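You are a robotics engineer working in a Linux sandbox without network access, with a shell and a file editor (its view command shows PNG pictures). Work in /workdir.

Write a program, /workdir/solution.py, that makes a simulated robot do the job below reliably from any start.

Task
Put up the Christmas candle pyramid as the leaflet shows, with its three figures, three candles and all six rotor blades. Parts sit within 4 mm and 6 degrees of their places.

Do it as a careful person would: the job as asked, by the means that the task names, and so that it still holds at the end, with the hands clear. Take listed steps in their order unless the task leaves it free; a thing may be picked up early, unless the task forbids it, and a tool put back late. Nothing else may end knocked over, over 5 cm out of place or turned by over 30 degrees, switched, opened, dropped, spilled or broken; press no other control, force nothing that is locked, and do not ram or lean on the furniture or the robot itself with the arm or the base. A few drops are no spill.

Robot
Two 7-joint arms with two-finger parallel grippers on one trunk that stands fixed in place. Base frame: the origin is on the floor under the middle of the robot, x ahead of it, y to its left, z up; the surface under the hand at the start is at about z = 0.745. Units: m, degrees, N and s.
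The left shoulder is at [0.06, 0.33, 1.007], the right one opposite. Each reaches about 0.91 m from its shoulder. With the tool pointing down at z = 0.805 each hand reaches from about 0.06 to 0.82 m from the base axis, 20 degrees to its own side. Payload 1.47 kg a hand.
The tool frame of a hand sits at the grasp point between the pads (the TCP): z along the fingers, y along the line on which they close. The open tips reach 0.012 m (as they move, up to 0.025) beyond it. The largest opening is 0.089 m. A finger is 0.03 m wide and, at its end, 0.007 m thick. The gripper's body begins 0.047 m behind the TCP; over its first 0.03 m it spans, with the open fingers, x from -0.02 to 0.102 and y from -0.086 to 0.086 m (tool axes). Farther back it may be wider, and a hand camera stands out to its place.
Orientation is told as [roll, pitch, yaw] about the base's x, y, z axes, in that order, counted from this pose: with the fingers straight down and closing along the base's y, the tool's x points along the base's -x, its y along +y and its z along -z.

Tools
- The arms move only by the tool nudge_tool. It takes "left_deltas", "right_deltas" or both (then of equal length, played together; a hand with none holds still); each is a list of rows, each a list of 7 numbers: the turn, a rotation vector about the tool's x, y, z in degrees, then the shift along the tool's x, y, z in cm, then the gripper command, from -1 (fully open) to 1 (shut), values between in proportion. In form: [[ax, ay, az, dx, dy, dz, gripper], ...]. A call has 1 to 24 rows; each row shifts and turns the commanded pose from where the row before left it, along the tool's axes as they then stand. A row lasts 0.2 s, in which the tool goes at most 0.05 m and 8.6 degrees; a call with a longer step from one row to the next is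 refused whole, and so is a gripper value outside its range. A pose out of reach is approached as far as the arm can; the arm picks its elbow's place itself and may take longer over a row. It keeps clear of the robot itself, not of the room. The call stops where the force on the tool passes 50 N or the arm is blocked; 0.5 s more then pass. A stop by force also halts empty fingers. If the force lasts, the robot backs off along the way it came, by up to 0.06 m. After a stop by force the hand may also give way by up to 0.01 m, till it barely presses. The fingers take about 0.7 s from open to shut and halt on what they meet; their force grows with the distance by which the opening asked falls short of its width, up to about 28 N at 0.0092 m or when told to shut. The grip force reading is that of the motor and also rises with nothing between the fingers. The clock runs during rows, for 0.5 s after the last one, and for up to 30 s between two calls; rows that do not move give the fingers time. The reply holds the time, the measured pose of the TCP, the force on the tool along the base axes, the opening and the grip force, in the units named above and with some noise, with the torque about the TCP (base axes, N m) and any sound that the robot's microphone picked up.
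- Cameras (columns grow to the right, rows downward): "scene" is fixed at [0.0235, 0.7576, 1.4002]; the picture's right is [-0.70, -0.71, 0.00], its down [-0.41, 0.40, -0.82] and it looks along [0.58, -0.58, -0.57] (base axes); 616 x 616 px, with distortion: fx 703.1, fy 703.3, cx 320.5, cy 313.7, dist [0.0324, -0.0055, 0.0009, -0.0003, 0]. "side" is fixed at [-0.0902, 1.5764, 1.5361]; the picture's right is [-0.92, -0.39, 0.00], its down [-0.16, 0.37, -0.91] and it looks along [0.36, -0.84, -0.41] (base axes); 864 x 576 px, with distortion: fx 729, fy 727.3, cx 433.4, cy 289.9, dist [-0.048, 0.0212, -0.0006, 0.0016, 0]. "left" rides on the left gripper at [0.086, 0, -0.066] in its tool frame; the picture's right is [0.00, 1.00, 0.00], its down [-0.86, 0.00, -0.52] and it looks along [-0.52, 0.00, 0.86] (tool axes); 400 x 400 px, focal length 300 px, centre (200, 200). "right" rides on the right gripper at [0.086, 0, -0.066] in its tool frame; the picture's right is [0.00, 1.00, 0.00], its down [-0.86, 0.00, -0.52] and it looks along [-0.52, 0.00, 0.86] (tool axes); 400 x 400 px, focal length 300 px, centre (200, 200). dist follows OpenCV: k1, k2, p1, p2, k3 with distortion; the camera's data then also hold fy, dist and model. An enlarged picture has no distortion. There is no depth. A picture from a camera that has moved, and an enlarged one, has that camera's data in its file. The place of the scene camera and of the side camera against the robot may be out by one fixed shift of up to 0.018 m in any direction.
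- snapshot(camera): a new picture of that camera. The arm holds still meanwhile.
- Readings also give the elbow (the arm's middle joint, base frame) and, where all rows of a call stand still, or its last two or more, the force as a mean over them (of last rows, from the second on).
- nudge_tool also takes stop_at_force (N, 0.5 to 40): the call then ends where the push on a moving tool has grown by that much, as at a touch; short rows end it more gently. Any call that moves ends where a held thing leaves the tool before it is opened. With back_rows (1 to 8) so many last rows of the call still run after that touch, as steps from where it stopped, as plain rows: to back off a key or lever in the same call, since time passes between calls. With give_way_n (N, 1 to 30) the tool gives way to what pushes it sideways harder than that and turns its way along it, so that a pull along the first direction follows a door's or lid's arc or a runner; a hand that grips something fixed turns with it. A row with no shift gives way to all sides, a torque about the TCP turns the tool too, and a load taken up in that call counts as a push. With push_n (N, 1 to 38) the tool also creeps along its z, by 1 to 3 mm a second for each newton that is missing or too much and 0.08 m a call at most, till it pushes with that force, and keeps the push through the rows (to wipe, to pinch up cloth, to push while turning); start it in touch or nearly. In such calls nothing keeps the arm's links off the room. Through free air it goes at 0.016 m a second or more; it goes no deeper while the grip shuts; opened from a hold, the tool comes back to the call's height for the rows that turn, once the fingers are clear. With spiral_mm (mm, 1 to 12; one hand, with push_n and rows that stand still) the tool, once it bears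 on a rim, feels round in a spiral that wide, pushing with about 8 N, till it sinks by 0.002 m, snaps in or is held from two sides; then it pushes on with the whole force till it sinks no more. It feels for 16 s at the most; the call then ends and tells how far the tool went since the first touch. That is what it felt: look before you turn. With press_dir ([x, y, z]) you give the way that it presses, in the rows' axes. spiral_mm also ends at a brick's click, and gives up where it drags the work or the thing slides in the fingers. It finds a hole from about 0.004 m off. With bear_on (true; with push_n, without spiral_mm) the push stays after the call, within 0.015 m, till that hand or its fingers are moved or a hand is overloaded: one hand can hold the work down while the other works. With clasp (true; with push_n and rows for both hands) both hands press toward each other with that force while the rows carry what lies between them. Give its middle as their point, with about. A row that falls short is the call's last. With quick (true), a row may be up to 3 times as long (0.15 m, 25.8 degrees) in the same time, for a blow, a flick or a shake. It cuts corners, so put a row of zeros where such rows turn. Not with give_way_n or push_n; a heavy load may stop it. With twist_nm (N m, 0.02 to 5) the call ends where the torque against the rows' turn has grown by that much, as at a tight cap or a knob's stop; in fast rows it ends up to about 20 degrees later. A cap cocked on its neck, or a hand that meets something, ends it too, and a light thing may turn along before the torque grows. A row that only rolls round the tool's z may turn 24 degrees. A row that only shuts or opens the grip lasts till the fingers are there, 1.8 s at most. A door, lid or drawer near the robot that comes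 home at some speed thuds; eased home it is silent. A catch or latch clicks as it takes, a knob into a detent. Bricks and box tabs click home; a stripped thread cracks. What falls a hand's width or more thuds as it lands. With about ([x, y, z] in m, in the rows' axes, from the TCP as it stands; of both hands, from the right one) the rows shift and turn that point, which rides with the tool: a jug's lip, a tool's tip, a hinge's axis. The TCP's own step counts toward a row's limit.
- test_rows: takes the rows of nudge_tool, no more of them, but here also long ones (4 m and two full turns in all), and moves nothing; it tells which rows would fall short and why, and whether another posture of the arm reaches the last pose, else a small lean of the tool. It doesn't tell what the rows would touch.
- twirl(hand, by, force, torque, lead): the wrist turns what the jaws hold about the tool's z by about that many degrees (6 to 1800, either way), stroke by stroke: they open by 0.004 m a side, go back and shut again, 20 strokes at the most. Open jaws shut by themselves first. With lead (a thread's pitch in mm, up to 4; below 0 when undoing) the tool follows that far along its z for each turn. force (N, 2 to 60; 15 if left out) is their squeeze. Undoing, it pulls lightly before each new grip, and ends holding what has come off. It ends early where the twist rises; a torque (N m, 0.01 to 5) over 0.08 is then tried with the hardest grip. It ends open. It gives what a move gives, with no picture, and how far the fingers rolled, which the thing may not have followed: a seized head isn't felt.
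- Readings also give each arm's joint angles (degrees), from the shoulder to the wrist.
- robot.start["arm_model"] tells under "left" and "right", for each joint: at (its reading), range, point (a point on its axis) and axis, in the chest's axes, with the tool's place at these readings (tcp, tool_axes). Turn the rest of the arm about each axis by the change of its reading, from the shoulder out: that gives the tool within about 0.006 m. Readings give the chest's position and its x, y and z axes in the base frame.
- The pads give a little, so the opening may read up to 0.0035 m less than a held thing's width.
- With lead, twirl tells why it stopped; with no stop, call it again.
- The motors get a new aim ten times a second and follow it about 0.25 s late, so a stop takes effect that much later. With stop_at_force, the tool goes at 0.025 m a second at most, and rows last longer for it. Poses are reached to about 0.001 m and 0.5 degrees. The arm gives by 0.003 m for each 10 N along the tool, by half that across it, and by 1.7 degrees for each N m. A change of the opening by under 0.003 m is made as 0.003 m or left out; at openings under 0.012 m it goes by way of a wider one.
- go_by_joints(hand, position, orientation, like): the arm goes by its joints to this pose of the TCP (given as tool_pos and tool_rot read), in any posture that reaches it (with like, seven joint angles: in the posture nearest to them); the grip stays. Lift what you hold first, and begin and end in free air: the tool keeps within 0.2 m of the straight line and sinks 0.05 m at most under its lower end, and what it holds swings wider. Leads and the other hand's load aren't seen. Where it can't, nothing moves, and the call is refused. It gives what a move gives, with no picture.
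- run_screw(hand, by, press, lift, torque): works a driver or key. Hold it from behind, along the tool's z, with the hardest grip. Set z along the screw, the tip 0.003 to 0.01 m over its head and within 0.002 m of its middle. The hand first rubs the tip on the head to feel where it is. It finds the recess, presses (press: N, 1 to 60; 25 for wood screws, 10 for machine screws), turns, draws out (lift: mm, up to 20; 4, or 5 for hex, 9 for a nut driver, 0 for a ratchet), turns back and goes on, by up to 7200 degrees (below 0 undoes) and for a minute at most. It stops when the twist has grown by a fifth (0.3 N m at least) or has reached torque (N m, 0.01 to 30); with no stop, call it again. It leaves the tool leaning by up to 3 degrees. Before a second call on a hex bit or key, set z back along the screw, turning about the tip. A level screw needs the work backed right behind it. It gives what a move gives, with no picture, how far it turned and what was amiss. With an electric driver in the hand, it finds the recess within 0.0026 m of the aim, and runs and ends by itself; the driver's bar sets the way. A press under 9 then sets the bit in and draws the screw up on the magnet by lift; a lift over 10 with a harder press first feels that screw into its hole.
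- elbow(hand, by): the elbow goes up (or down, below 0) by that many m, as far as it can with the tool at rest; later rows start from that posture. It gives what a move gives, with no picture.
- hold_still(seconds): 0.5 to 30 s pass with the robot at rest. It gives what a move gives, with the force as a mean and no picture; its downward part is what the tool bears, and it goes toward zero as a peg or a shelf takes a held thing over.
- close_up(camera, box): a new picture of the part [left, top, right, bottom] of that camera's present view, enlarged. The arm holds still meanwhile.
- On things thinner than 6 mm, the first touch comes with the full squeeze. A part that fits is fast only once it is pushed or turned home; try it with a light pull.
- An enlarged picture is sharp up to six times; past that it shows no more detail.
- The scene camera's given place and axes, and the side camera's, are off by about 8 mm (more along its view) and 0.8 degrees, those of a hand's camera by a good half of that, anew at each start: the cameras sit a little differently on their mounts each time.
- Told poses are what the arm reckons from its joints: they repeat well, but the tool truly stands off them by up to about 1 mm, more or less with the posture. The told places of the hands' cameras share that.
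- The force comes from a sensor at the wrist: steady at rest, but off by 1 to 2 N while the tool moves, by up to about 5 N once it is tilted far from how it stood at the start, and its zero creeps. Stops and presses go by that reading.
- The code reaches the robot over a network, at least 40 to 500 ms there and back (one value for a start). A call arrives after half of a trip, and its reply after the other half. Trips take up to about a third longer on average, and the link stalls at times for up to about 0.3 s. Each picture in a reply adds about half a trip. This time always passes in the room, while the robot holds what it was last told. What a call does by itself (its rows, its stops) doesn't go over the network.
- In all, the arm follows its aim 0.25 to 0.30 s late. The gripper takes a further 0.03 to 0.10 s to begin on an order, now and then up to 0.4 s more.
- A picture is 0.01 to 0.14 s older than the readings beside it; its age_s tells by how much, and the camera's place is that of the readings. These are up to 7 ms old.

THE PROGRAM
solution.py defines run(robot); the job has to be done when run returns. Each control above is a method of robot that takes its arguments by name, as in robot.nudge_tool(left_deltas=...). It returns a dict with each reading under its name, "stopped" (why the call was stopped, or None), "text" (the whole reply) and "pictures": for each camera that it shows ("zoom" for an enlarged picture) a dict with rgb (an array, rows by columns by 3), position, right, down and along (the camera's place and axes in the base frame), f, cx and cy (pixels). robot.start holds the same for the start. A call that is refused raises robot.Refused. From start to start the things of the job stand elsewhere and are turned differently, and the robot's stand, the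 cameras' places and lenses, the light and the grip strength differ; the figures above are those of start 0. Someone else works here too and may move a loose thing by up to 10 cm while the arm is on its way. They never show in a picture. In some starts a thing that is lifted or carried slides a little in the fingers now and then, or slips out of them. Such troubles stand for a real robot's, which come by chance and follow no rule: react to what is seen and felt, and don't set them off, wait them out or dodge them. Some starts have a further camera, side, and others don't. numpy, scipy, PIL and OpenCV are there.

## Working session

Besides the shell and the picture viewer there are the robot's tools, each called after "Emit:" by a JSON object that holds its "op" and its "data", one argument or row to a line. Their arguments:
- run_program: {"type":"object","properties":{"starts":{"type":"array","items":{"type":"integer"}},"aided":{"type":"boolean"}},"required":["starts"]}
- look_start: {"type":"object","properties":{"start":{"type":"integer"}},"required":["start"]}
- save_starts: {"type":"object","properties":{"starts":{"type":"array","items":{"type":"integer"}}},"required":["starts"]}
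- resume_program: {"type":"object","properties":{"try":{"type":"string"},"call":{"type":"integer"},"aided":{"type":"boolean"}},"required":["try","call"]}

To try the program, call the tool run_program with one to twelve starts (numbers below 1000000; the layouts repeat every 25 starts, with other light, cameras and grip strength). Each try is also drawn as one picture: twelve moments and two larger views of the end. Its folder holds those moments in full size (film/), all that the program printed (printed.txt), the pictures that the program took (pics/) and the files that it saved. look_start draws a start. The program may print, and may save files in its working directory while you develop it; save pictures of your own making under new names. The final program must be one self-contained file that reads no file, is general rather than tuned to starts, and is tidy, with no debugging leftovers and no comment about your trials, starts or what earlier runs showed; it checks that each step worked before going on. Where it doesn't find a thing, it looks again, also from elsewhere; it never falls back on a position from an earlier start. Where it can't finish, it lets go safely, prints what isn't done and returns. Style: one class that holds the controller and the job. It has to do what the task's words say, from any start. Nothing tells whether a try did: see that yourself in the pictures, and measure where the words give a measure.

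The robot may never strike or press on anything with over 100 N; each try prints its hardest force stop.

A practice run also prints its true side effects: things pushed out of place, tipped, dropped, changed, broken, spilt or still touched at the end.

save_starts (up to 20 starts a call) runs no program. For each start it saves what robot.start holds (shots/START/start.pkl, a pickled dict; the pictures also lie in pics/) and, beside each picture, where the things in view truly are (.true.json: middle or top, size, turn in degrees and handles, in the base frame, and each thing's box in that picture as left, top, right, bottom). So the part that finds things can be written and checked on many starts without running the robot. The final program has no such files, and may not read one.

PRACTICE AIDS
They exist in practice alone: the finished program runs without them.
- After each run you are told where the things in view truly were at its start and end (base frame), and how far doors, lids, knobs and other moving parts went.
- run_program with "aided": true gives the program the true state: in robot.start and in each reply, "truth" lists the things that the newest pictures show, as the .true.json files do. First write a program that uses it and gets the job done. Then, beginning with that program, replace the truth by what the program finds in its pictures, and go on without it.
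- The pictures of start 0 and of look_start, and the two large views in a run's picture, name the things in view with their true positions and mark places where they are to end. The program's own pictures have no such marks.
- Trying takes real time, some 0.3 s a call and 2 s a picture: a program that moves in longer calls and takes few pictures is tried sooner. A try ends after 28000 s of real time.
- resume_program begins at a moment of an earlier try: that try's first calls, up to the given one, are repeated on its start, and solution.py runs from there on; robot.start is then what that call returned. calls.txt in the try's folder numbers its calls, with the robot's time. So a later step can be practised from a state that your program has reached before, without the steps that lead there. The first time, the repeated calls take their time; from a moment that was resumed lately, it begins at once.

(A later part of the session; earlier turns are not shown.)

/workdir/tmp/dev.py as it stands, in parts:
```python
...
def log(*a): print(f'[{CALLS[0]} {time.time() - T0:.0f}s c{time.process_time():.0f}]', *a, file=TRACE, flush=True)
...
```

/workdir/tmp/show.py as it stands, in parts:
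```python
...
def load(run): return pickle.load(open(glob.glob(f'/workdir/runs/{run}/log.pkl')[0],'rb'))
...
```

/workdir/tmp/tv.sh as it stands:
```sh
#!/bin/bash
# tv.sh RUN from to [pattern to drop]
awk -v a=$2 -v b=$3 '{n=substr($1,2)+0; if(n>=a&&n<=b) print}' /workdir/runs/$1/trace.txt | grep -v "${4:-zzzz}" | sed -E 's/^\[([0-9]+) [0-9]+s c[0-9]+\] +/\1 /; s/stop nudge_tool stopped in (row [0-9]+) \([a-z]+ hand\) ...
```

```bash
cd /workdir; W=170 tmp/tv.sh 028_start58 150 345 'detect\|appraise\|hub p' | head -120
```

```text
151 fit#26 fir p [36] sup 0.83 by [ 0.2 1.7 -0.7] [-1.8 -0. 0.1] -> 715.7 -68.7 765.2 0.1 1.5 96.6
151 VERIFIED fir True
151 TAKE snowman 475.6 -175.2 756.5 106.1 78.3 -163.4 right cost 2.7 w20 s4 az-89 lean33 camlow 
157 fit#27 snowman p [37] sup 0.86 by [-0.4 -1.2 1.3] [-0.8 0.1 0.7] -> 475.6 -176.4 758.2 109.5 78.0 -159.3
159 fit#28 snowman p [37, 38] sup 0.80 by [-0. 0.4 0.6] [-0.1 0. -0.1] -> 475.5 -176.0 758.8 109.9 77.9 -159.1
165 dF [-0.4 -0.4 -0.2]
165 lifted gap 0.0195 F [-0.5 0.3 -0.6]
171 fit#29 turntable p [39] sup 0.35 by [ 1.3 -0.4 1.5] [ 0.1 -0.1 -5.5] -> 690.2 -48.3 764.4 0.4 0.3 -103.9
171 fit#30 turntable p [39] sup 0.34 by [1. 0.4 1.6] [-0. -0.1 1.8] -> 690.2 -48.3 764.4 0.4 0.1 -76.7
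171 fit#31 turntable p [39] sup 0.39 by [0.5 0.9 1.6] [ 0. -0.1 5.3] -> 690.2 -48.3 764.5 0.4 0.1 -53.2
171 fit#32 turntable p [39] sup 0.62 by [-0.1 1.4 1. ] [-0.2 -0.2 1.7] -> 690.4 -48.2 763.9 0.2 -0.1 -36.7
171 fit#33 turntable p [39] sup 0.39 by [-0.9 1.3 1.5] [-0.1 -0.2 3.4] -> 690.3 -48.3 764.4 0.2 -0.1 -15.0
171 fit#34 turntable p [39] sup 0.34 by [-1.6 0.9 1.4] [ 0. -0.2 -6.9] -> 690.4 -48.4 764.3 0.3 -0.0 -5.4
171 fit#35 turntable p [39] sup 0.34 by [-2.2 0.5 1.5] [ 0.1 -0.2 -2.7] -> 690.3 -48.4 764.4 0.2 -0.0 18.9
172 fit#36 snowman p [40] sup 0.83 by [ 0.9 -0. 0.3] [ 0.1 0.7 -0.8] -> 610.5 -35.8 808.9 0.6 0.2 36.0
172 fit#37 snowman p [40] sup 0.82 by [ 0.9 -0. 0.5] [ 0.1 0.7 -0.9] -> 610.4 -35.8 809.1 0.6 0.1 35.9
174 fit#38 turntable p [39, 41] sup 0.76 by [ 0.1 -0.4 0.1] [ 0.2 -0.3 -1.4] -> 690.6 -48.5 764.0 0.6 -0.2 -38.1
176 fit#39 snowman p [42] sup 0.85 by [0.9 0.5 0.3] [-0. 0.5 0. ] -> 659.7 -60.3 780.8 -0.2 -0.4 37.8
176 fit#40 snowman p [42] sup 0.85 by [0.9 0.5 0.3] [-0. 0.5 0.1] -> 659.7 -60.3 780.8 -0.2 -0.4 37.8
176 fit#41 turntable p [39, 41, 42] sup 0.74 by [-0. 0.2 -0.1] [-0.1 -0.1 0.3] -> 690.6 -48.3 763.9 0.5 -0.4 -37.8
177 insert az26 lean61 seat 660.9 -60.4 766.5 -0.2 -0.6 37.2 from -0.7 0.1 11.0 0.1 0.1 -0.0 F [ 0.5 -0.1 -0.6]
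180 touch row 17 [[0.5, 0.0, 0.2]]
181 touch row 5 [[0.6, 0.0, 0.3]]
181 inserted True 0.5 -0.7 -1.1 -0.2 -0.4 0.0 F [0.6 0. 0.3]
181 pecks [[0.6, -0.7, -1.0], [0.5, -0.7, -1.1]]
181 letgo gap 0.0192 F [0.6 0. 0.3]
184 fit#42 snowman p [43] sup 0.80 by [ 1.2 0.2 -0.5] [-0.1 0.4 -0. ] -> 661.9 -60.3 766.0 -0.1 -0.2 37.1
184 VERIFIED snowman True
184 TAKE fir 496.6 -346.2 752.2 0.7 0.8 -0.1 right cost 1.3 w24 s4 az-124 lean15 
192 fit#43 fir p [44] sup 0.72 by [ 0.6 0.2 -0.6] [-0.8 -0.4 0. ] -> 497.4 -346.3 751.6 -0.1 0.4 -0.1
194 fit#44 fir p [44, 45] sup 0.71 by [0. 0.2 0.3] [-0.6 0.2 -0.1] -> 497.4 -346.5 751.9 -0.7 0.6 -0.2
194 fit#45 fir p [44, 45] sup 0.70 by [0. 0.1 0. ] [-0.2 0.1 -0.1] -> 497.4 -346.5 751.5 -0.9 0.7 -0.3
200 dF [ 0. 0.1 -0.3]
200 lifted gap 0.0243 F [-0.3 0.3 -0.2]
207 fit#46 turntable p [46] sup 0.41 by [ 1.2 -1.4 0.3] [-0.1 0.1 2.5] -> 691.0 -48.9 764.2 0.4 -0.4 -95.3
207 fit#47 turntable p [46] sup 0.54 by [ 1.1 -1.1 0.4] [0. 0.1 5.6] -> 691.0 -49.0 764.3 0.4 -0.3 -72.3
207 fit#48 turntable p [46] sup 0.55 by [ 0.9 -0.8 0.3] [-0. 0.2 -7. ] -> 691.1 -49.0 764.2 0.4 -0.3 -64.9
207 fit#49 turntable p [46] sup 0.56 by [ 0.4 -0.4 0.1] [-0.2 0.1 0.4] -> 690.9 -48.8 763.9 0.3 -0.4 -37.5
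207 fit#50 turntable p [46] sup 0.28 by [ 0.2 -0.6 0.5] [-0. 0.1 -2.7] -> 691.1 -49.0 764.4 0.5 -0.2 -20.6
207 fit#51 turntable p [46] sup 0.22 by [-0.3 -0.7 0.6] [ 0. -0. 4.4] -> 691.0 -49.0 764.5 0.6 -0.4 6.5
207 fit#52 turntable p [46] sup 0.33 by [-0.7 -0.7 0.4] [-0. -0. 4.7] -> 690.9 -48.9 764.2 0.5 -0.4 26.9
208 fit#53 fir p [47] sup 0.64 by [ 0.1 -0.6 0.4] [-0.6 -2.7 -0.9] -> 690.2 -30.6 806.6 -21.6 15.4 -176.3
208 fit#54 fir p [47] sup 0.73 by [ 0.1 -0.5 1. ] [-0.5 -3.1 -1.2] -> 690.4 -30.6 807.2 -21.6 15.8 -176.6
210 fit#55 turntable p [46, 48] sup 0.72 by [ 0.6 -0.2 0.3] [0.2 0.2 0. ] -> 691.4 -49.0 764.3 0.3 -0.2 -37.5
210 fit#56 turntable p [46, 48] sup 0.71 by [-0. -0.2 0. ] [0.2 0.1 0. ] -> 691.3 -49.1 763.7 0.4 0.1 -37.4
212 fit#57 fir p [49] sup 0.64 by [0.2 0.2 0.4] [-0.5 -3.2 0. ] -> 695.7 -17.6 781.1 -0.2 0.8 -173.0
212 fit#58 fir p [49] sup 0.72 by [0.4 0.6 1.2] [-0.9 -3.1 0. ] -> 695.9 -17.5 781.9 0.2 0.6 -172.9
212 fit#59 turntable p [46, 48, 49] sup 0.71 by [-0. 0.1 0.4] [ 0. -0. -0.1] -> 691.3 -49.0 764.1 0.5 0.1 -37.5
212 fit#60 turntable p [46, 48, 49] sup 0.71 by [-0. -0.1 0. ] [ 0.1 -0. 0. ] -> 691.3 -49.1 763.7 0.6 0.1 -37.5
213 insert az79 lean15 seat 695.4 -17.4 767.0 -0.5 0.3 -172.5 from 0.1 -0.1 11.5 0.0 0.1 0.1 F [0.1 0.1 0. ]
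216 inserted True -1.5 -0.5 -2.7 -0.1 0.2 0.0 F [-2.7 -0.8 9. ]
216 pecks [[-0.9, -0.0, -2.3], [-1.5, -0.5, -2.7]]
216 letgo gap 0.0243 F [-2.7 -0.8 9. ]
219 fit#61 fir p [50] sup 0.76 by [ 0.6 -0.5 -1.2] [ 0.1 -0.3 -0. ] -> 696.2 -17.8 765.8 -0.6 0.6 -172.5
219 VERIFIED fir True
219 TAKE candle 497.0 -305.0 755.4 -1.7 -0.2 -0.3 right cost 0.8 w14 s4 az122 lean13 
225 fit#62 candle p [51] sup 0.81 by [ 0.7 -2.1 -0.3] [ 2. -0.6 0. ] -> 498.0 -306.0 755.1 0.3 -0.8 -0.3
227 fit#63 candle p [51, 52] sup 0.87 by [-1. 0.6 -3.3] [ 0.7 1.3 -0. ] -> 496.3 -305.0 751.7 1.0 0.4 -0.3
233 dF [ 0. 0. -0.3]
233 lifted gap 0.0141 F [-0.1 -0.2 -0.2]
238 fit#64 plinth p [53] sup 0.57 by [ 0.3 -2. 0.3] [-0. -0. -0.] -> 691.2 -49.3 746.2 0.0 0.1 -8.3
238 fit#65 plinth p [53] sup 0.56 by [ 0.1 -0.2 0. ] [-0.1 -0. 0. ] -> 691.4 -49.6 745.6 -0.1 0.0 -8.2
239 fit#66 candle p [54] sup 0.65 by [ 0.7 -0.1 0.2] [-0.9 -0.3 0.2] -> 638.7 -94.8 809.4 -22.6 -12.8 -5.6
239 fit#67 candle p [54] sup 0.71 by [ 1. -0.7 -0.3] [-0.9 -0.1 0.4] -> 638.9 -95.3 808.9 -22.5 -12.6 -5.4
241 fit#68 plinth p [53, 55] sup 0.78 by [-0.2 0.1 0.5] [ 0.1 -0.1 -0.1] -> 691.2 -49.4 746.1 0.0 -0.0 -8.3
241 fit#69 plinth p [53, 55] sup 0.77 by [ 0. -0.2 0. ] [-0.1 0. -0. ] -> 691.2 -49.6 745.6 -0.1 -0.0 -8.3
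243 fit#70 candle p [56] sup 0.59 by [ 0.2 -0.1 0. ] [-0.7 -0. 0.1] -> 643.4 -109.9 783.7 0.2 0.0 -23.4
243 fit#71 candle p [56] sup 0.59 by [0.5 1.4 0.8] [ 1.2 -0.8 0. ] -> 644.1 -107.4 784.5 2.3 0.1 -23.5
243 fit#72 plinth p [53, 55, 56] sup 0.76 by [-0.1 0.1 0.5] [ 0. -0. -0.] -> 691.1 -49.5 746.0 -0.0 -0.0 -8.4
243 fit#73 plinth p [53, 55, 56] sup 0.75 by [ 0. -0.1 0. ] [-0. -0. 0.] -> 691.1 -49.6 745.6 -0.1 -0.0 -8.4
244 insert az96 lean16 seat 643.3 -110.0 763.7 -0.1 -0.1 -23.4 from -0.0 0.1 16.6 0.2 0.1 -0.1 F [ 0.1 -0.1 0.2]
246 touch row 19 [[0.1, 0.0, 0.7]]
247 touch row 6 [[-0.1, -0.2, 0.7]]
247 inserted True 0.1 -0.2 0.2 0.2 0.1 -0.1 F [-0.1 -0.2 0.7]
247 pecks [[0.1, -0.2, 0.2], [0.1, -0.2, 0.2]]
247 letgo gap 0.0141 F [-0.1 -0.2 0.7]
250 fit#74 candle p [57] sup 0.90 by [0.3 0.2 0.8] [ 0.3 -0. 0.2] -> 643.7 -109.6 764.4 0.3 0.0 -23.2
250 VERIFIED candle True
250 TAKE candle 516.4 -188.3 745.8 0.8 -0.8 -130.5 right cost 0.8 w14 s4 az127 lean14 
255 fit#75 candle p [58] sup 0.78 by [-1.5 -0.4 -0.4] [ 2.4 2.8 -0.1] -> 513.5 -187.4 745.4 -2.9 -0.8 -130.6
257 fit#76 candle p [58, 59] sup 0.83 by [ 1.1 -0.2 0.2] [-1. -2.8 0.4] -> 516.1 -188.2 745.5 -0.2 0.2 -130.2
263 dF [-0.3 0.1 -0.3]
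263 lifted gap 0.0141 F [-0.1 0. 0.1]
265 fit#77 plinth p [60] sup 0.60 by [ 0.1 0.7 -0.2] [-0. 0. 0.2] -> 691.3 -49.0 745.4 -0.1 -0.0 -8.2
266 fit#78 candle p [61] sup 0.71 by [1. 0.2 0.1] [ 0.2 0.2 -0.1] -> 639.5 10.9 808.5 -24.4 5.9 -174.9
266 fit#79 candle p [61] sup 0.71 by [1.1 0.3 0.4] [ 0.1 0.3 -0.3] -> 639.5 10.9 808.9 -24.3 5.9 -175.0
268 fit#80 plinth p [60, 62] sup 0.78 by [-0.3 -0.2 0.4] [ 0. -0.1 -0.1] -> 691.0 -49.1 745.8 -0.0 -0.1 -8.3
270 fit#81 candle p [63] sup 0.68 by [ 0.9 0.6 -0.2] [ 0.4 0.1 -0.2] -> 661.3 22.9 783.6 -0.1 0.1 171.7
270 fit#82 candle p [63] sup 0.70 by [1.1 1.1 0.6] [ 0.1 0.2 -0.3] -> 661.5 23.3 784.5 0.2 0.1 171.5
270 fit#83 plinth p [60, 62, 63] sup 0.77 by [-0.1 -0. 0.1] [ 0. -0. -0.1] -> 690.9 -49.1 745.9 -0.0 -0.2 -8.3
271 insert az66 lean15 seat 662.4 22.4 763.7 0.0 0.2 171.7 from 0.4 -0.3 16.5 -0.2 -0.1 0.0 F [ 0.1 -0.3 0.2]
274 touch row 20 [[0.3, -0.2, 0.4]]
275 touch row 5 [[0.2, -0.5, 0.7]]
275 inserted True 0.0 -0.5 -0.3 -0.1 -0.0 0.0 F [ 0.2 -0.5 0.7]
275 pecks [[0.0, -0.6, -0.3], [0.0, -0.5, -0.3]]
275 letgo gap 0.0141 F [ 0.2 -0.5 0.7]
278 fit#84 candle p [64] sup 0.87 by [0.3 0.4 0.6] [ 0.2 -0.1 0. ] -> 662.7 22.9 764.3 -0.2 0.3 171.7
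278 VERIFIED candle True
278 TAKE candle 477.0 -432.1 753.9 -1.9 2.5 123.5 right cost 1.0 w14 s4 az98 lean13 
285 fit#85 candle p [65] sup 0.87 by [-0.4 -0.5 -0.2] [ 0.7 1.3 -0. ] -> 475.9 -432.3 753.6 -1.2 1.2 123.5
285 fit#86 candle p [65] sup 0.84 by [-0.1 0.1 -0. ] [-0.1 0.3 -0. ] -> 475.6 -432.2 751.7 -0.9 1.2 123.5
287 fit#87 candle p [65, 66] sup 0.89 by [0.3 0.1 1.4] [ 0.3 -0.7 0.1] -> 476.3 -432.0 753.1 -1.6 1.3 123.6
287 fit#88 candle p [65, 66] sup 0.76 by [ 0.2 -0.5 0. ] [0.3 0.1 0.1] -> 476.5 -432.3 751.7 -1.7 1.1 123.7
293 letgo gap 0.0141 F [-0.5 -0.1 0.9]
295 SETBACK in lift : the candle is caught
295 TAKE candle 476.3 -432.2 751.7 -1.7 1.1 123.7 right cost 1.6 w14 s4 az72 lean16 
298 fit#89 candle p [67] sup 0.90 by [-0.1 0.9 -0.1] [-0.6 -0.3 0. ] -> 476.4 -431.6 751.6 -1.6 1.8 123.7
300 fit#90 candle p [67, 68] sup 0.90 by [-0.1 0.1 1.2] [0.2 0.1 0.2] -> 476.3 -431.4 752.8 -1.6 1.5 124.0
300 fit#91 candle p [67, 68] sup 0.82 by [-0.1 -0.4 0. ] [ 0.2 -0. 0.2] -> 476.2 -431.7 751.7 -1.8 1.3 124.2
306 letgo gap 0.0141 F [-0.2 -0.4 0.1]
308 SETBACK in lift : the candle is caught
308 TAKE candle 475.8 -431.2 751.6 -1.7 1.3 124.3 right cost 1.8 w14 s4 az-93 lean15 
317 fit#92 candle p [69] sup 0.91 by [1.8 1.6 0.1] [1.1 0.7 0. ] -> 477.2 -429.0 751.7 -1.7 -0.0 124.3
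319 fit#93 candle p [69, 70] sup 0.86 by [-0.3 -0.6 1.2] [-1.8 -0.2 -0. ] -> 477.1 -430.5 753.0 -0.9 1.6 124.3
319 fit#94 candle p [69, 70] sup 0.74 by [0.2 0.5 0. ] [-0.2 -0. 0.2] -> 477.2 -430.1 751.7 -0.7 1.8 124.5
326 touch row 15 [[0.3, 0.4, -1.8]]
326 letgo gap 0.0141 F [ 0.3 0.4 -1.8]
328 SETBACK in lift : the candle is caught
328 TAKE candle 476.9 -431.1 756.9 -0.7 1.8 124.6 right cost 1.7 w14 s4 az105 lean14 
337 fit#95 candle p [71] sup 0.83 by [ 0.1 -2.1 -0.4] [1.8 2. 0. ] -> 476.0 -432.3 756.5 -0.2 -0.8 124.6
```

```bash
cd /workdir; W=190 tmp/tv.sh 028_start58 600 720 'hub p' | tail -70; W=250 tmp/tv.sh 028_start58 0 100 'fit#\|appraise' | grep -i "blade"
```

```text
600 fit#177 yoke p [121] sup 0.70 by [ 0.5 -0.5 -0.7] [-0.2 0.9 -0.1] -> 695.7 -31.2 907.1 -1.4 0.5 -64.8
600 fit#178 yoke p [121] sup 0.64 by [ 0.6 -0.5 -0.8] [-0.2 1.1 -0.1] -> 695.8 -31.2 907.0 -1.7 0.6 -64.8
600 fit#179 plinth p [118, 120, 121] sup 0.69 by [ 0.2 -0.1 -0.1] [-0. -0.1 0. ] -> 694.8 -30.1 745.0 0.1 0.0 -4.6
601 insert az-3 lean16 seat 694.8 -30.3 868.0 0.0 0.1 -64.6 from -0.1 -0.4 37.2 -0.1 0.1 -0.1 F [-0.3 -0.2 -0.5]
604 touch row 18 [[-0.1, -0.1, 0.5]]
605 inserted True 1.1 -0.3 -1.1 0.1 -0.3 -0.2 F [-0.7 0.1 5.8]
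605 pecks [[0.1, -0.7, -1.4], [1.1, -0.3, -1.1]]
605 letgo gap 0.016 F [-0.7 0.1 5.8]
608 fit#180 yoke p [122] sup 0.68 by [ 0.1 -0.5 -1.1] [-0.3 -0.1 -0.2] -> 694.9 -30.7 866.8 -0.0 -0.3 -64.8
608 VERIFIED yoke True
608 TAKE hub 506.6 146.7 751.4 -1.2 -0.5 -29.9 left cost 1.0 w16 s4 az91 lean14 
622 dF [ 0. 0.3 -0.5]
622 lifted gap 0.016 F [-0.4 -0.3 -0.7]
626 fit#184 shaft p [125] sup 0.65 by [ 0.1 0.4 -0.1] [-0.2 0.1 -0. ] -> 695.2 -30.2 776.4 0.1 -0.2 -6.2
629 fit#187 shaft p [125, 127] sup 0.71 by [-0.5 -0.4 -0.6] [-0.1 0.2 -0. ] -> 694.5 -30.8 775.8 0.0 0.0 -6.2
629 fit#188 shaft p [125, 127] sup 0.71 by [-0. -0.1 -0. ] [ 0. 0.1 -0. ] -> 694.4 -30.9 776.6 -0.0 0.1 -6.2
631 fit#191 shaft p [125, 127, 128] sup 0.70 by [-0. 0. -0.3] [-0. 0. -0.] -> 694.3 -30.9 776.3 -0.0 0.1 -6.2
632 insert az-22 lean15 seat 694.6 -30.9 888.5 -0.1 -0.1 -141.2 from -0.7 0.2 14.9 -0.0 0.1 -0.1 F [-0.2 -0.3 -0.4]
635 touch row 18 [[-0.1, -0.1, 0.6]]
636 inserted True 0.1 0.9 -0.1 0.5 0.3 -0.1 F [-0.3 -0.2 5.4]
636 pecks [[0.8, -0.8, 0.2], [0.1, 0.9, -0.1]]
636 letgo gap 0.016 F [-0.3 -0.2 5.4]
639 VERIFIED hub True
639 TAKE blade 765.8 -346.5 756.6 -31.4 8.9 -77.3 right cost 8.2 w13 s4 az-82 lean16 STOP 464.0 71.9 758.4 -32.0 10.0 -45.0
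647 fit#193 blade p [130] sup 0.10 by [-1.1 -0.3 0.1] [-0. 0.7 -6.1] -> 769.5 -345.9 756.9 -32.1 9.0 -83.5
647 LOSE blade
647 SETBACK in take : the blade is not where it was
647 SEARCH ['blade'] 1
659 fit#194 blade tray p [131, 132, 133] sup 0.07 by [2.2 0.5 0.1] [ 0. 0. -0.5] -> 602.9 -325.4 745.5 -0.0 -0.2 -0.6
659 LOSE blade tray
659 detect blade tray [131, 133] [(0.09, 691, -259, 748, 0), (0.04, 731, -254, 746, 0)]
659 detect blade tray [131, 133] [(0.1, 691, -259, 748, 0), (0.03, 609, -269, 751, 0)]
659 detect blade tray [131, 133] [(0.09, 691, -259, 748, 0), (0.04, 731, -254, 746, 0)]
670 appraise [('blade t', 0.12, 692, -259, 748, 0)]
670 detect blade tray [134, 135] [(0.12, 692, -259, 748, 0), (0.02, 710, -290, 745, 0)]
670 ENTER [('blade t', 0.12, 692, -259, 748, 0)] 
670 racks [('blade', 0.36, 643, -156, 769, 2), ('blade', 0.3, 708, -147, 769, 3)]
670 ENTER [('blade', 0.36, 643, -156, 769, 2)] 
670 TAKE blade 632.3 -218.0 767.3 -3.8 3.1 -89.8 left cost 9.2 w13 s4 az-26 lean28 STOP 560.7 214.3 764.4 -32.0 10.0 -135.0
678 fit#195 blade p [136] sup 0.30 by [2.3 1. 0.8] [-0.1 -3.1 -1.8] -> 636.1 -217.0 767.9 -0.7 3.0 -91.5
678 LOSE blade
678 SETBACK in take : the blade is not where it was
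678 SEARCH ['blade'] 1
692 fit#196 blade tray p [137, 138, 139] sup 0.76 by [ 0.1 -0. -0.1] [-0.1 -0. 0. ] -> 692.3 -258.7 748.0 -0.2 -0.0 7.6
692 fit#197 blade tray p [137, 138, 139] sup 0.75 by [0.3 0.2 0. ] [ 0. -0. -0.1] -> 692.6 -258.5 746.0 -0.2 -0.1 7.5
692 racks [('blade', 0.25, 708, -147, 769, 1)]
692 ENTER [('blade', 0.25, 708, -147, 769, 1)] 
692 TAKE blade 566.6 -339.9 766.4 -3.4 2.6 -90.1 right cost 2.2 w9 s4 az101 lean18 
698 fit#198 blade p [140] sup 0.30 by [-3. -1.2 -0.5] [-0.2 -1. -4. ] -> 566.9 -341.2 765.8 -2.4 2.4 -94.1
698 LOSE blade
698 SETBACK in take : the blade is not where it was
701 ENOUGH
701 end
29 SEARCH ['plinth', 'frame tray', 'blade tray', 'leaflet', 'turntable', 'hub', 'yoke', 'blade', 'candle', 'fir', 'snowman', 'pillar', 'shaft'] 0
58 detect blade tray [8, 17] [(0.29, 601, -326, 745, 0)]
58 ENTER [('blade t', 0.29, 601, -326, 745, 0)] 
86 racks [('blade', 0.32, 632, -218, 767, 5), ('blade', 0.28, 567, -340, 766, 4), ('blade', 0.27, 633, -340, 766, 3), ('blade', 0.26, 566, -218, 767, 4), ('blade', 0.24, 699, -340, 765, 3), ('shaft', 0.18, 694, 135, 749, 1), ('fir', 0.12, 497, -346, 
86 ENTER [('blade', 0.32, 632, -218, 767, 5)] 
86 ENTER [('blade', 0.28, 567, -340, 766, 4)] 
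86 ENTER [('blade', 0.27, 633, -340, 766, 3)] 
86 ENTER [('blade', 0.26, 566, -218, 767, 4)] 
86 ENTER [('blade', 0.24, 699, -340, 765, 3)] 
86 detect blade [8, 22] [(0.29, 766, -347, 757, 33), (0.12, 768, -345, 754, 28)]
86 ENTER [('blade', 0.29, 766, -347, 757, 33)] 
```

```bash
cd /workdir; W=170 tmp/tv.sh 028_start58 326 440 'detect\|appraise\|hub p' | head -90; python3 - <<'E'
import pickle,numpy as np
D=pickle.load(open('/workdir/runs/028_start58/log.pkl','rb'))
last={}
for c,tr in sorted(D['truth'].items()):
    for i,t in enumerate(tr):
        n=t.get('name') or t.get('thing'); 
        if c==sorted(D['truth'])[0] and i==0: print(t)
        if 'plinth' in str(n) or 'tray' in str(n):
            k=(np.round(t['middle'],3).tolist(),t.get('turn'))
            if last.get(n)!=k: print(c,n,k); last[n]=k
E
```

```text
326 touch row 15 [[0.3, 0.4, -1.8]]
326 letgo gap 0.0141 F [ 0.3 0.4 -1.8]
328 SETBACK in lift : the candle is caught
328 TAKE candle 476.9 -431.1 756.9 -0.7 1.8 124.6 right cost 1.7 w14 s4 az105 lean14 
337 fit#95 candle p [71] sup 0.83 by [ 0.1 -2.1 -0.4] [1.8 2. 0. ] -> 476.0 -432.3 756.5 -0.2 -0.8 124.6
339 fit#96 candle p [71, 72] sup 0.87 by [ 0.7 0.3 -3.1] [-0.6 -2.5 -0.2] -> 478.0 -432.3 753.4 -1.9 1.1 124.4
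339 fit#97 candle p [71, 72] sup 0.78 by [ 0.2 -0.5 0. ] [ 0.3 0.1 -0.2] -> 478.2 -432.6 751.7 -2.0 0.8 124.2
345 letgo gap 0.0141 F [-1. 0.2 2.9]
347 SETBACK in lift : the candle is caught
347 TAKE candle 478.3 -433.2 751.9 -1.9 0.7 124.2 right cost 1.7 w14 s4 az-126 lean13 
356 fit#98 candle p [73] sup 0.78 by [1.2 1.2 0. ] [ 0.2 -0.2 0. ] -> 479.6 -431.9 751.9 -2.2 0.6 124.3
358 fit#99 candle p [73, 74] sup 0.84 by [ 0. -0. 1.3] [-0.8 0.3 0.3] -> 479.4 -432.3 753.2 -1.5 1.1 124.6
358 fit#100 candle p [73, 74] sup 0.72 by [0.3 0.3 0. ] [-0.1 0.2 0.3] -> 479.6 -432.1 751.7 -1.2 1.1 124.9
364 letgo gap 0.0141 F [-1.1 0.8 1.9]
366 SETBACK in lift : the candle is caught
366 TAKE candle 479.7 -432.5 751.8 -1.1 1.0 124.8 right cost 1.6 w14 s4 az74 lean15 
375 fit#101 candle p [75] sup 0.92 by [-0.3 -1.3 -0.3] [ 0.3 -1. 0. ] -> 480.0 -433.6 751.6 -2.1 1.4 124.8
377 fit#102 candle p [75, 76] sup 0.90 by [-0.1 -0.1 1.9] [0.4 0.2 0.3] -> 479.8 -433.5 753.4 -2.2 0.9 125.1
377 fit#103 candle p [75, 76] sup 0.64 by [-0.1 -0.5 0. ] [ 0.3 -0. 0.4] -> 479.7 -433.9 751.8 -2.4 0.7 125.5
384 touch row 16 [[0.2, 0.0, -1.8]]
384 letgo gap 0.0141 F [ 0.2 0. -1.8]
386 SETBACK in lift : the candle is caught
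386 TAKE candle 479.4 -433.2 754.0 -2.2 1.0 125.1 right cost 2.2 w14 s4 az-159 lean28 
393 fit#104 candle p [77] sup 0.73 by [ 2.1 -0.3 -0.3] [-0.9 -0.6 0.1] -> 481.8 -433.9 753.7 -2.1 2.1 125.2
393 fit#105 candle p [77] sup 0.72 by [0.9 0.3 0. ] [-0.2 0.2 0.1] -> 482.6 -433.7 751.8 -1.8 2.1 125.4
395 fit#106 candle p [77, 78] sup 0.80 by [-1. -0.3 1.7] [0.8 0.6 0.2] -> 481.2 -433.6 753.5 -1.8 1.1 125.6
395 fit#107 candle p [77, 78] sup 0.69 by [ 0.3 0. -0. ] [-0.2 -0. 0.2] -> 481.6 -433.7 751.7 -1.7 1.2 125.8
401 dF [ 0.1 0.6 -1.8]
401 lifted gap 0.0141 F [ 0.3 0.9 -1.9]
408 fit#108 plinth p [79] sup 0.07 by [ 1.3 -0.4 0. ] [-0. -0. -0.2] -> 692.2 -49.5 745.9 -0.0 -0.2 -8.5
417 SETBACK in place : the plinth is not where it was
421 fit#109 plinth p [82] sup 0.64 by [-0.1 0.8 -0.5] [-0. -0. 0.3] -> 694.6 -31.4 746.1 -0.0 0.0 -4.7
421 fit#110 plinth p [82] sup 0.65 by [-0.1 -0.1 0. ] [-0. 0. 0.] -> 694.5 -31.5 745.6 -0.1 0.0 -4.7
422 fit#111 candle p [83] sup 0.29 by [ 0.3 0.7 -0.1] [ 0.6 -0.3 -0.7] -> 729.8 -0.0 812.2 0.5 0.4 -65.9
422 fit#112 candle p [83] sup 0.78 by [ 3.3 1. -0.1] [ 0.5 -4.6 -0.7] -> 735.1 0.2 812.3 4.3 -1.4 -66.0
422 SLID?
430 fit#113 finger p [84] sup 0.65 by [ 0.6 1.4 -2.1] [0. 0. 0.] -> 0.6 1.3 -2.1 0.0 0.0 0.0
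430 fit#114 candle p [83, 84] sup 0.81 by [3.4 1. 0.2] [ 0.5 -4.4 -0.5] -> 735.1 0.2 812.6 4.2 -1.4 -65.8
430 fit#115 candle p [83, 84] sup 0.80 by [ 8.1 1.8 -2.3] [ 2.8 -18.2 -0.3] -> 735.1 0.2 812.6 4.2 -1.4 -65.7
430 fit#116 candle p [83, 84] sup 0.81 by [-1.8 0.1 1.5] [-1.8 9.4 -0.5] -> 735.1 0.2 812.6 4.2 -1.4 -65.7
430 fit#117 candle p [83, 84] sup 0.12 by [-1.2 0.4 3.1] [-0.6 3.8 -0.6] -> 702.4 -4.8 827.1 -32.9 8.3 -68.5
430 fit#118 candle p [83, 84] sup 0.29 by [0.4 0.5 4.1] [ 1.1 -4.7 -0.2] -> 758.1 4.4 820.7 33.9 -8.3 -68.0
430 MEASURED 2 1.3 5.7 0.3 4.2 -1.4 -0.5
432 fit#119 plinth p [82, 84, 85] sup 0.79 by [-0.3 0.1 -0.6] [-0. 0.1 0.1] -> 694.1 -31.5 745.0 -0.1 0.1 -4.6
434 fit#120 candle p [86] sup 0.76 by [0. 0.2 0.1] [ 0. -0.2 -0.2] -> 771.1 -38.3 782.9 0.0 0.0 -65.1
434 fit#121 candle p [86] sup 0.76 by [0.1 0.2 0.4] [ 0. -0.2 -0.3] -> 771.2 -38.3 783.2 -0.0 0.0 -65.1
434 fit#122 plinth p [82, 84, 85, 86] sup 0.74 by [-0.1 0. -0.1] [-0. -0. 0.] -> 694.0 -31.4 744.9 -0.1 0.1 -4.6
435 insert az11 lean25 seat 770.8 -37.6 762.8 -0.1 -0.0 -64.6 from 0.2 -0.2 17.2 0.2 0.1 0.1 F [ 0.8 0. -0.5]
437 touch row 19 [[0.9, 0.2, 0.3]]
438 touch row 6 [[0.7, 0.0, 0.3]]
438 inserted True -0.3 0.4 0.8 0.2 0.1 0.1 F [0.7 0. 0.3]
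438 pecks [[-0.2, 0.4, 0.8], [-0.3, 0.4, 0.8]]
438 letgo gap 0.0134 F [0.7 0. 0.3]
{'name': 'pyramid plinth', 'centre': [0.69, -0.048, 0.76], 'size': [0.19, 0.19, 0.031], 'yaw': -158.0, 'tilt': 0, 'foot_top_z': [0.745, 0.776]}Traceback (most recent call last):
  File "<stdin>", line 9, in <module>
KeyError: 'middle'
```

View /workdir/runs/028_start58/film.png

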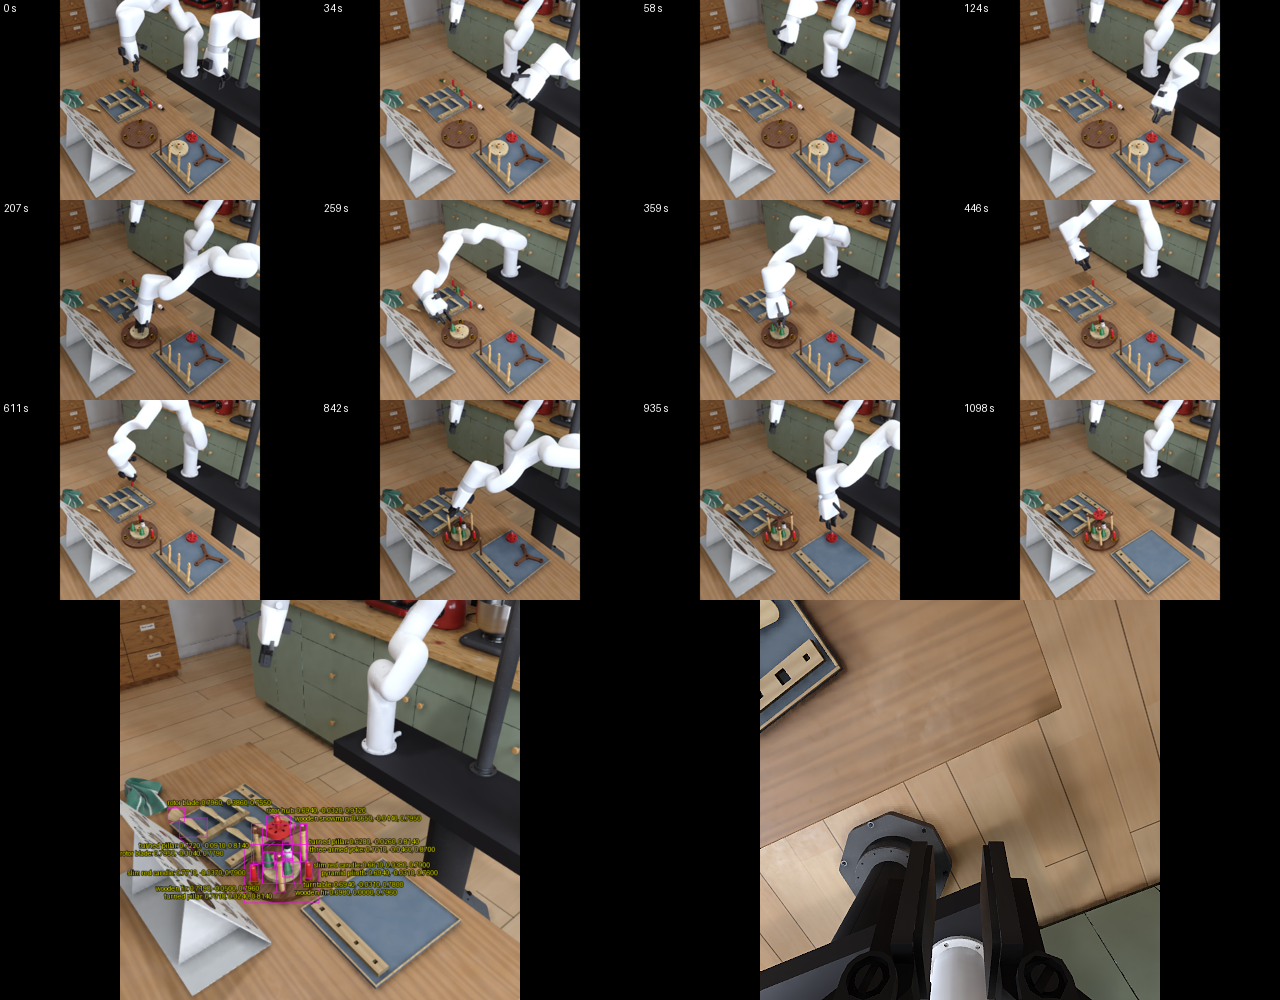

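```bash
cd /workdir; grep -h " dF " runs/02[2-8]*/trace.txt | sed -E 's/.*\[ *([-0-9.]+) +([-0-9.]+) +([-0-9.]+) *\].*/\3/' | sort -n | uniq -c | tr '\n' ';'; echo; grep -c "is caught" runs/0[12]*/trace.txt | grep -v ":0"; for r in 56 59; do grep -B4 -A8 "plinth is not where" runs/028_start$r/trace.txt | cut -c1-170; done; grep -B14 -A12 "fir is not where" runs/028_start55/trace.txt | cut -c1-170;  grep -B8 -A14 "slipped" runs/028_start55/trace.txt | cut -c1-170
```

```text
      1 -2.7;      1 -2.;      3 -1.8;      1 -1.7;      1 -1.4;      2 -1.2;      1 -1.;      1 -0.9;      7 -0.8;      6 -0.7;     27 -0.6;     23 -0.5;     28 -0.4;     48 -0.3;     47 -0.2;     25 -0.1;     22 0.;     11 0.1;      5 0.2;      4 0.3;      5 0.4;      1 0.5;      2 0.6;      1 0.7;      1 0.8;      1 0.9;      1 1.;      1 1.1;      1 1.2;      1 1.5;
runs/028_start58/trace.txt:6
[499 1007s c189]   lifted gap 0.016 F [ 0.8 -0.1  0.5]
[502 1012s c190]   fit#214 plinth p [107] sup 0.43 by [ 0.1 -0.2 -0.8] [ 0.   0.  -0.2] -> 685.3 55.8 744.7 0.2 0.6 -22.9
[502 1012s c190]   fit#215 plinth p [107] sup 0.42 by [-0.4 -0.  -0. ] [0.  0.  0.1] -> 684.9 55.8 745.6 0.2 0.7 -22.7
[510 1029s c194]   detect plinth [108, 109] [(0.01, 748, 96, 744, 0), (0.01, 813, 119, 745, 0)]
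[510 1029s c194] SETBACK in place : the plinth is not where it was
[513 1038s c195]   fit#216 plinth p [110] sup 0.44 by [ 0.1 -0.1 -0.7] [ 0.   0.  -0.3] -> 685.2 55.9 744.7 0.2 0.6 -23.0
[513 1038s c195]   fit#217 plinth p [110] sup 0.44 by [-0.3  0.1 -0. ] [ 0.   0.  -0.1] -> 684.9 56.0 745.6 0.2 0.7 -23.0
[514 1039s c195]   fit#218 yoke p [111] sup 0.50 by [-0.5  0.7 -0.2] [-0.5  0.2  0.4] -> 630.5 77.4 930.5 20.9 -12.3 -84.6
[514 1040s c196]   fit#219 yoke p [111] sup 0.66 by [-0.3  0.6 -2.1] [-0.2 -2.   0.4] -> 631.0 77.3 928.8 23.2 -12.2 -85.1
[514 1040s c196]   SLID?
[521 1055s c197]   fit#220 finger p [112] sup 0.42 by [-1.1  1.4  1.1] [-0. -0. -0.] -> -1.0 1.5 1.0 -0.0 -0.0 -0.0
[521 1055s c197]   fit#221 yoke p [111, 112] sup 0.59 by [-0.4  0.7 -1.5] [-0.2 -2.   0.4] -> 630.9 77.4 929.3 23.2 -12.2 -85.1
[521 1056s c197]   fit#222 yoke p [111, 112] sup 0.46 by [-1.7  1.1  9.2] [ -4.7 -12.5   0.3] -> 630.0 77.6 930.5 20.9 -11.2 -84.7
[459 919s c180]   dF [-0.2  0.4  0. ]
[459 919s c180]   lifted gap 0.0139 F [0.1 0.3 0.2]
[464 927s c181]   fit#138 plinth p [96] sup 0.42 by [-0.4 -0.   0.1] [-0.  -0.   0.1] -> 690.8 102.0 745.5 -0.2 0.0 67.0
[473 945s c185]   detect plinth [97, 98] [(0.09, 691, 102, 746, 0), (0.02, 630, 168, 746, 0)]
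[473 945s c185] SETBACK in place : the plinth is not where it was
[477 953s c185]   fit#139 plinth p [99] sup 0.52 by [ 0.2  1.  -0.7] [ 0.  -0.   0.2] -> 691.0 102.8 745.5 0.0 -0.0 67.2
[478 954s c186]   fit#140 pillar p [100] sup 0.26 by [1.2 1.2 0.2] [ 1.4 -1.3  0.8] -> 753.5 135.5 795.5 2.0 -25.5 -23.6
[478 954s c186]   fit#141 pillar p [100] sup 0.36 by [-0.9  2.9 -0.8] [ 1.4 -0.6 -0.7] -> 750.5 136.7 794.1 1.7 -24.9 -24.9
[478 954s c186]   SLID?
[486 969s c187]   fit#142 finger p [101] sup 0.56 by [-0.2  0.9 -0. ] [-0.  0.  0.] -> -0.2 0.5 0.1 -0.0 0.0 0.0
[486 969s c187]   fit#143 pillar p [100, 101] sup 0.48 by [-0.4  1.9 -0.6] [2.1 0.2 0.8] -> 750.4 137.0 793.9 2.0 -23.8 -23.6
[486 969s c187]   fit#144 pillar p [100, 101] sup 0.26 by [1.8 0.1 3.2] [-0.2 -2.5  0.2] -> 733.2 142.0 791.1 0.7 -13.2 -23.5
[486 969s c188]   fit#145 pillar p [100, 101] sup 0.24 by [-7.3  2.  -7.4] [ 4.3 12.8 -0.5] -> 751.2 129.9 792.8 -1.2 -25.4 -23.4
[237 623s c163]   fit#72 fir p [52] sup 0.39 by [ 0.2 -0.2 -0.1] [ 0.2 -0.3  0. ] -> 548.0 61.8 780.8 -0.6 -0.7 61.4
[237 624s c164]   fit#73 fir p [52] sup 0.39 by [ 0.7 -0.6  1.4] [0.8 0.1 0. ] -> 548.3 61.7 782.3 -0.0 -1.1 61.3
[237 624s c164]   SLID?
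[237 624s c164]   fit#74 turntable p [48, 50, 51, 52] sup 0.72 by [-0.  -0.  -0.3] [ 0.   0.1 -0.1] -> 570.9 39.5 762.5 0.2 0.4 -103.7
[238 626s c164]   insert az-43 lean20 seat 547.8 61.6 765.4 -0.1 -0.4 61.3 from 0.1 -0.1 12.2 0.1 0.1 0.1 F [ 0.  -0.3 -0.1]
[240 630s c164]    stop nudge_tool stopped in row 12 (right hand): the force on the tool changed by as mu [[-0.4, -0.7, 0.1]]
[241 633s c164]    stop nudge_tool stopped in row 7 (right hand): the force on the tool changed by as muc [[-0.3, -1.1, 0.5]]
[241 633s c164]   inserted True 0.7 0.0 3.1 0.0 -0.0 0.0 F [-0.3 -1.1  0.5]
[241 633s c164]   pecks [[0.4, -0.0, 3.2], [0.7, 0.0, 3.1]]
[241 633s c164]   letgo gap 0.0237 F [-0.3 -1.1  0.5]
[244 637s c164]   fit#75 fir p [53] sup 0.04 by [0.3 0.6 0.6] [-0.9  0.9  0. ] -> 547.6 61.7 766.1 0.2 0.8 61.3
[244 637s c164] LOOK AGAIN fir
[260 657s c165]   fit#76 fir p [54, 55] sup 0.13 by [-1.5  3.9  1. ] [3.4 4.1 0. ] -> 544.1 67.3 766.6 5.1 -1.4 61.3
[260 657s c165] LOSE fir
[260 657s c165] SETBACK in look_again : the fir is not where it should be
[260 657s c165] SEARCH ['fir'] 1
[273 674s c166]   fit#77 frame tray p [56, 57, 58] sup 0.78 by [ 0.2 -0.3 -0.3] [-0.   0.   0.1] -> 624.7 325.5 744.1 -0.0 0.2 -4.2
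[273 674s c166]   fit#78 frame tray p [56, 57, 58] sup 0.77 by [-0.5 -0.4 -0. ] [0.1 0.1 0.1] -> 624.2 325.1 744.9 0.0 0.2 -4.1
[273 675s c167]   fit#79 blade tray p [56, 57, 58] sup 0.88 by [ 0.5 -0.1  0.4] [ 0.1 -0.   0. ] -> 600.0 -225.1 744.5 0.1 -0.1 -0.0
[273 675s c167]   fit#80 blade tray p [56, 57, 58] sup 0.88 by [-0.1  0.1 -0. ] [ 0. -0.  0.] -> 599.8 -225.0 744.9 0.1 -0.1 -0.0
[273 679s c171]   racks []
[273 682s c173]   detect fir [56, 58] [(0.08, 552, 89, 773, 87)]
[273 684s c176]   detect fir [56, 58] [(0.08, 553, 88, 774, 95), (0.05, 549, 83, 787, 106)]
[273 687s c179]   detect fir [56, 58] [(0.08, 552, 89, 773, 90), (0.06, 550, 83, 785, 101)]
[288 716s c182]   appraise [('fir', 0.13, 552, 88, 775, 93)]
[288 718s c183]   detect fir [59, 60] [(0.13, 552, 88, 776, 93), (0.02, 541, 76, 799, 118)]
[288 718s c183]   ENTER [('fir', 0.13, 552, 88, 775, 93)] 
[589 1256s c240]   fit#211 yoke p [120] sup 0.74 by [0.1 0.  0. ] [-0.1 -0.6  0. ] -> 566.4 377.4 751.1 -0.3 -1.2 -4.3
[591 1259s c240]   fit#212 yoke p [120, 121] sup 0.75 by [-0.1  0.3 -1.4] [ 0.4  1.  -0. ] -> 566.2 377.7 750.0 -0.0 -0.2 -4.4
[591 1259s c240]   fit#213 yoke p [120, 121] sup 0.73 by [ 0.3 -0.  -0. ] [-0.  -0.5 -0. ] -> 566.6 377.7 750.5 -0.0 -0.7 -4.4
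[597 1268s c240]   dF [-0.2 -0.1 -0.3]
[597 1268s c240]   lifted gap 0.016 F [-0.6 -0.2 -0.1]
[598 1273s c242]    stop go_by_joints stopped (left hand): the held thing left the tool; the commanded pose  [[-0.7, -0.4, 0.0]]
[598 1273s c242]    SOUND ['heard: thud']
[598 1273s c242] LOSE yoke
[598 1273s c242] SETBACK in check_load : the yoke slipped out of the fingers
[598 1273s c242] SEARCH ['yoke'] 1
[609 1287s c243]   fit#214 frame tray p [122, 123, 124] sup 0.94 by [-0.2  0.5 -0.2] [ 0.1  0.  -0.3] -> 624.0 325.6 744.7 0.1 0.3 -4.4
[609 1287s c243]   fit#215 frame tray p [122, 123, 124] sup 0.95 by [-0.2  0.  -0. ] [0.1 0.1 0. ] -> 623.8 325.6 745.5 0.3 0.4 -4.3
[609 1290s c246]   racks []
[609 1294s c249]   detect yoke [122, 124] [(0.22, 638, 377, 754, 1), (0.05, 632, 371, 768, 5)]
[609 1294s c249]   ENTER [('yoke', 0.22, 638, 377, 754, 1)] 
[609 1294s c249] CHECK ASSEMBLY
[622 1316s c250]   fit#216 plinth p [125, 126] sup 0.75 by [-0.9 -0.3  0.9] [-0.   0.1  0.3] -> 570.4 39.7 745.9 -0.1 0.2 -133.4
[622 1317s c251]   fit#217 turntable p [125, 126] sup 0.29 by [-1.5  0.8  0.8] [-0.3 -0.2  0.5] -> 569.6 40.1 764.7 0.1 0.2 -166.0
[622 1317s c251]   fit#218 turntable p [125, 126] sup 0.29 by [-1.   0.4  0.3] [-0.2 -0.1  8.1] -> 570.1 40.0 764.1 0.0 0.1 -138.5
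[622 1318s c252]   fit#219 turntable p [125, 126] sup 0.57 by [-1.5  0.2  0.1] [-0.4  0.1 19.9] -> 569.5 39.9 764.0 -0.1 -0.3 -106.6
[622 1318s c252]   fit#220 turntable p [125, 126] sup 0.60 by [-1.4  0.   0.1] [-0.3  0.   0.2] -> 569.5 40.0 764.0 -0.1 -0.2 -106.3
[622 1319s c253]   fit#221 turntable p [125, 126] sup 0.34 by [-1.2  0.3  0.6] [-0.1 -0.1  3.6] -> 569.6 40.5 764.5 -0.1 0.0 -82.9
[622 1319s c253]   fit#222 turntable p [125, 126] sup 0.32 by [-0.8  0.2  0.5] [ -0.1  -0.  -12.1] -> 569.8 40.5 764.4 -0.2 -0.0 -78.6
```

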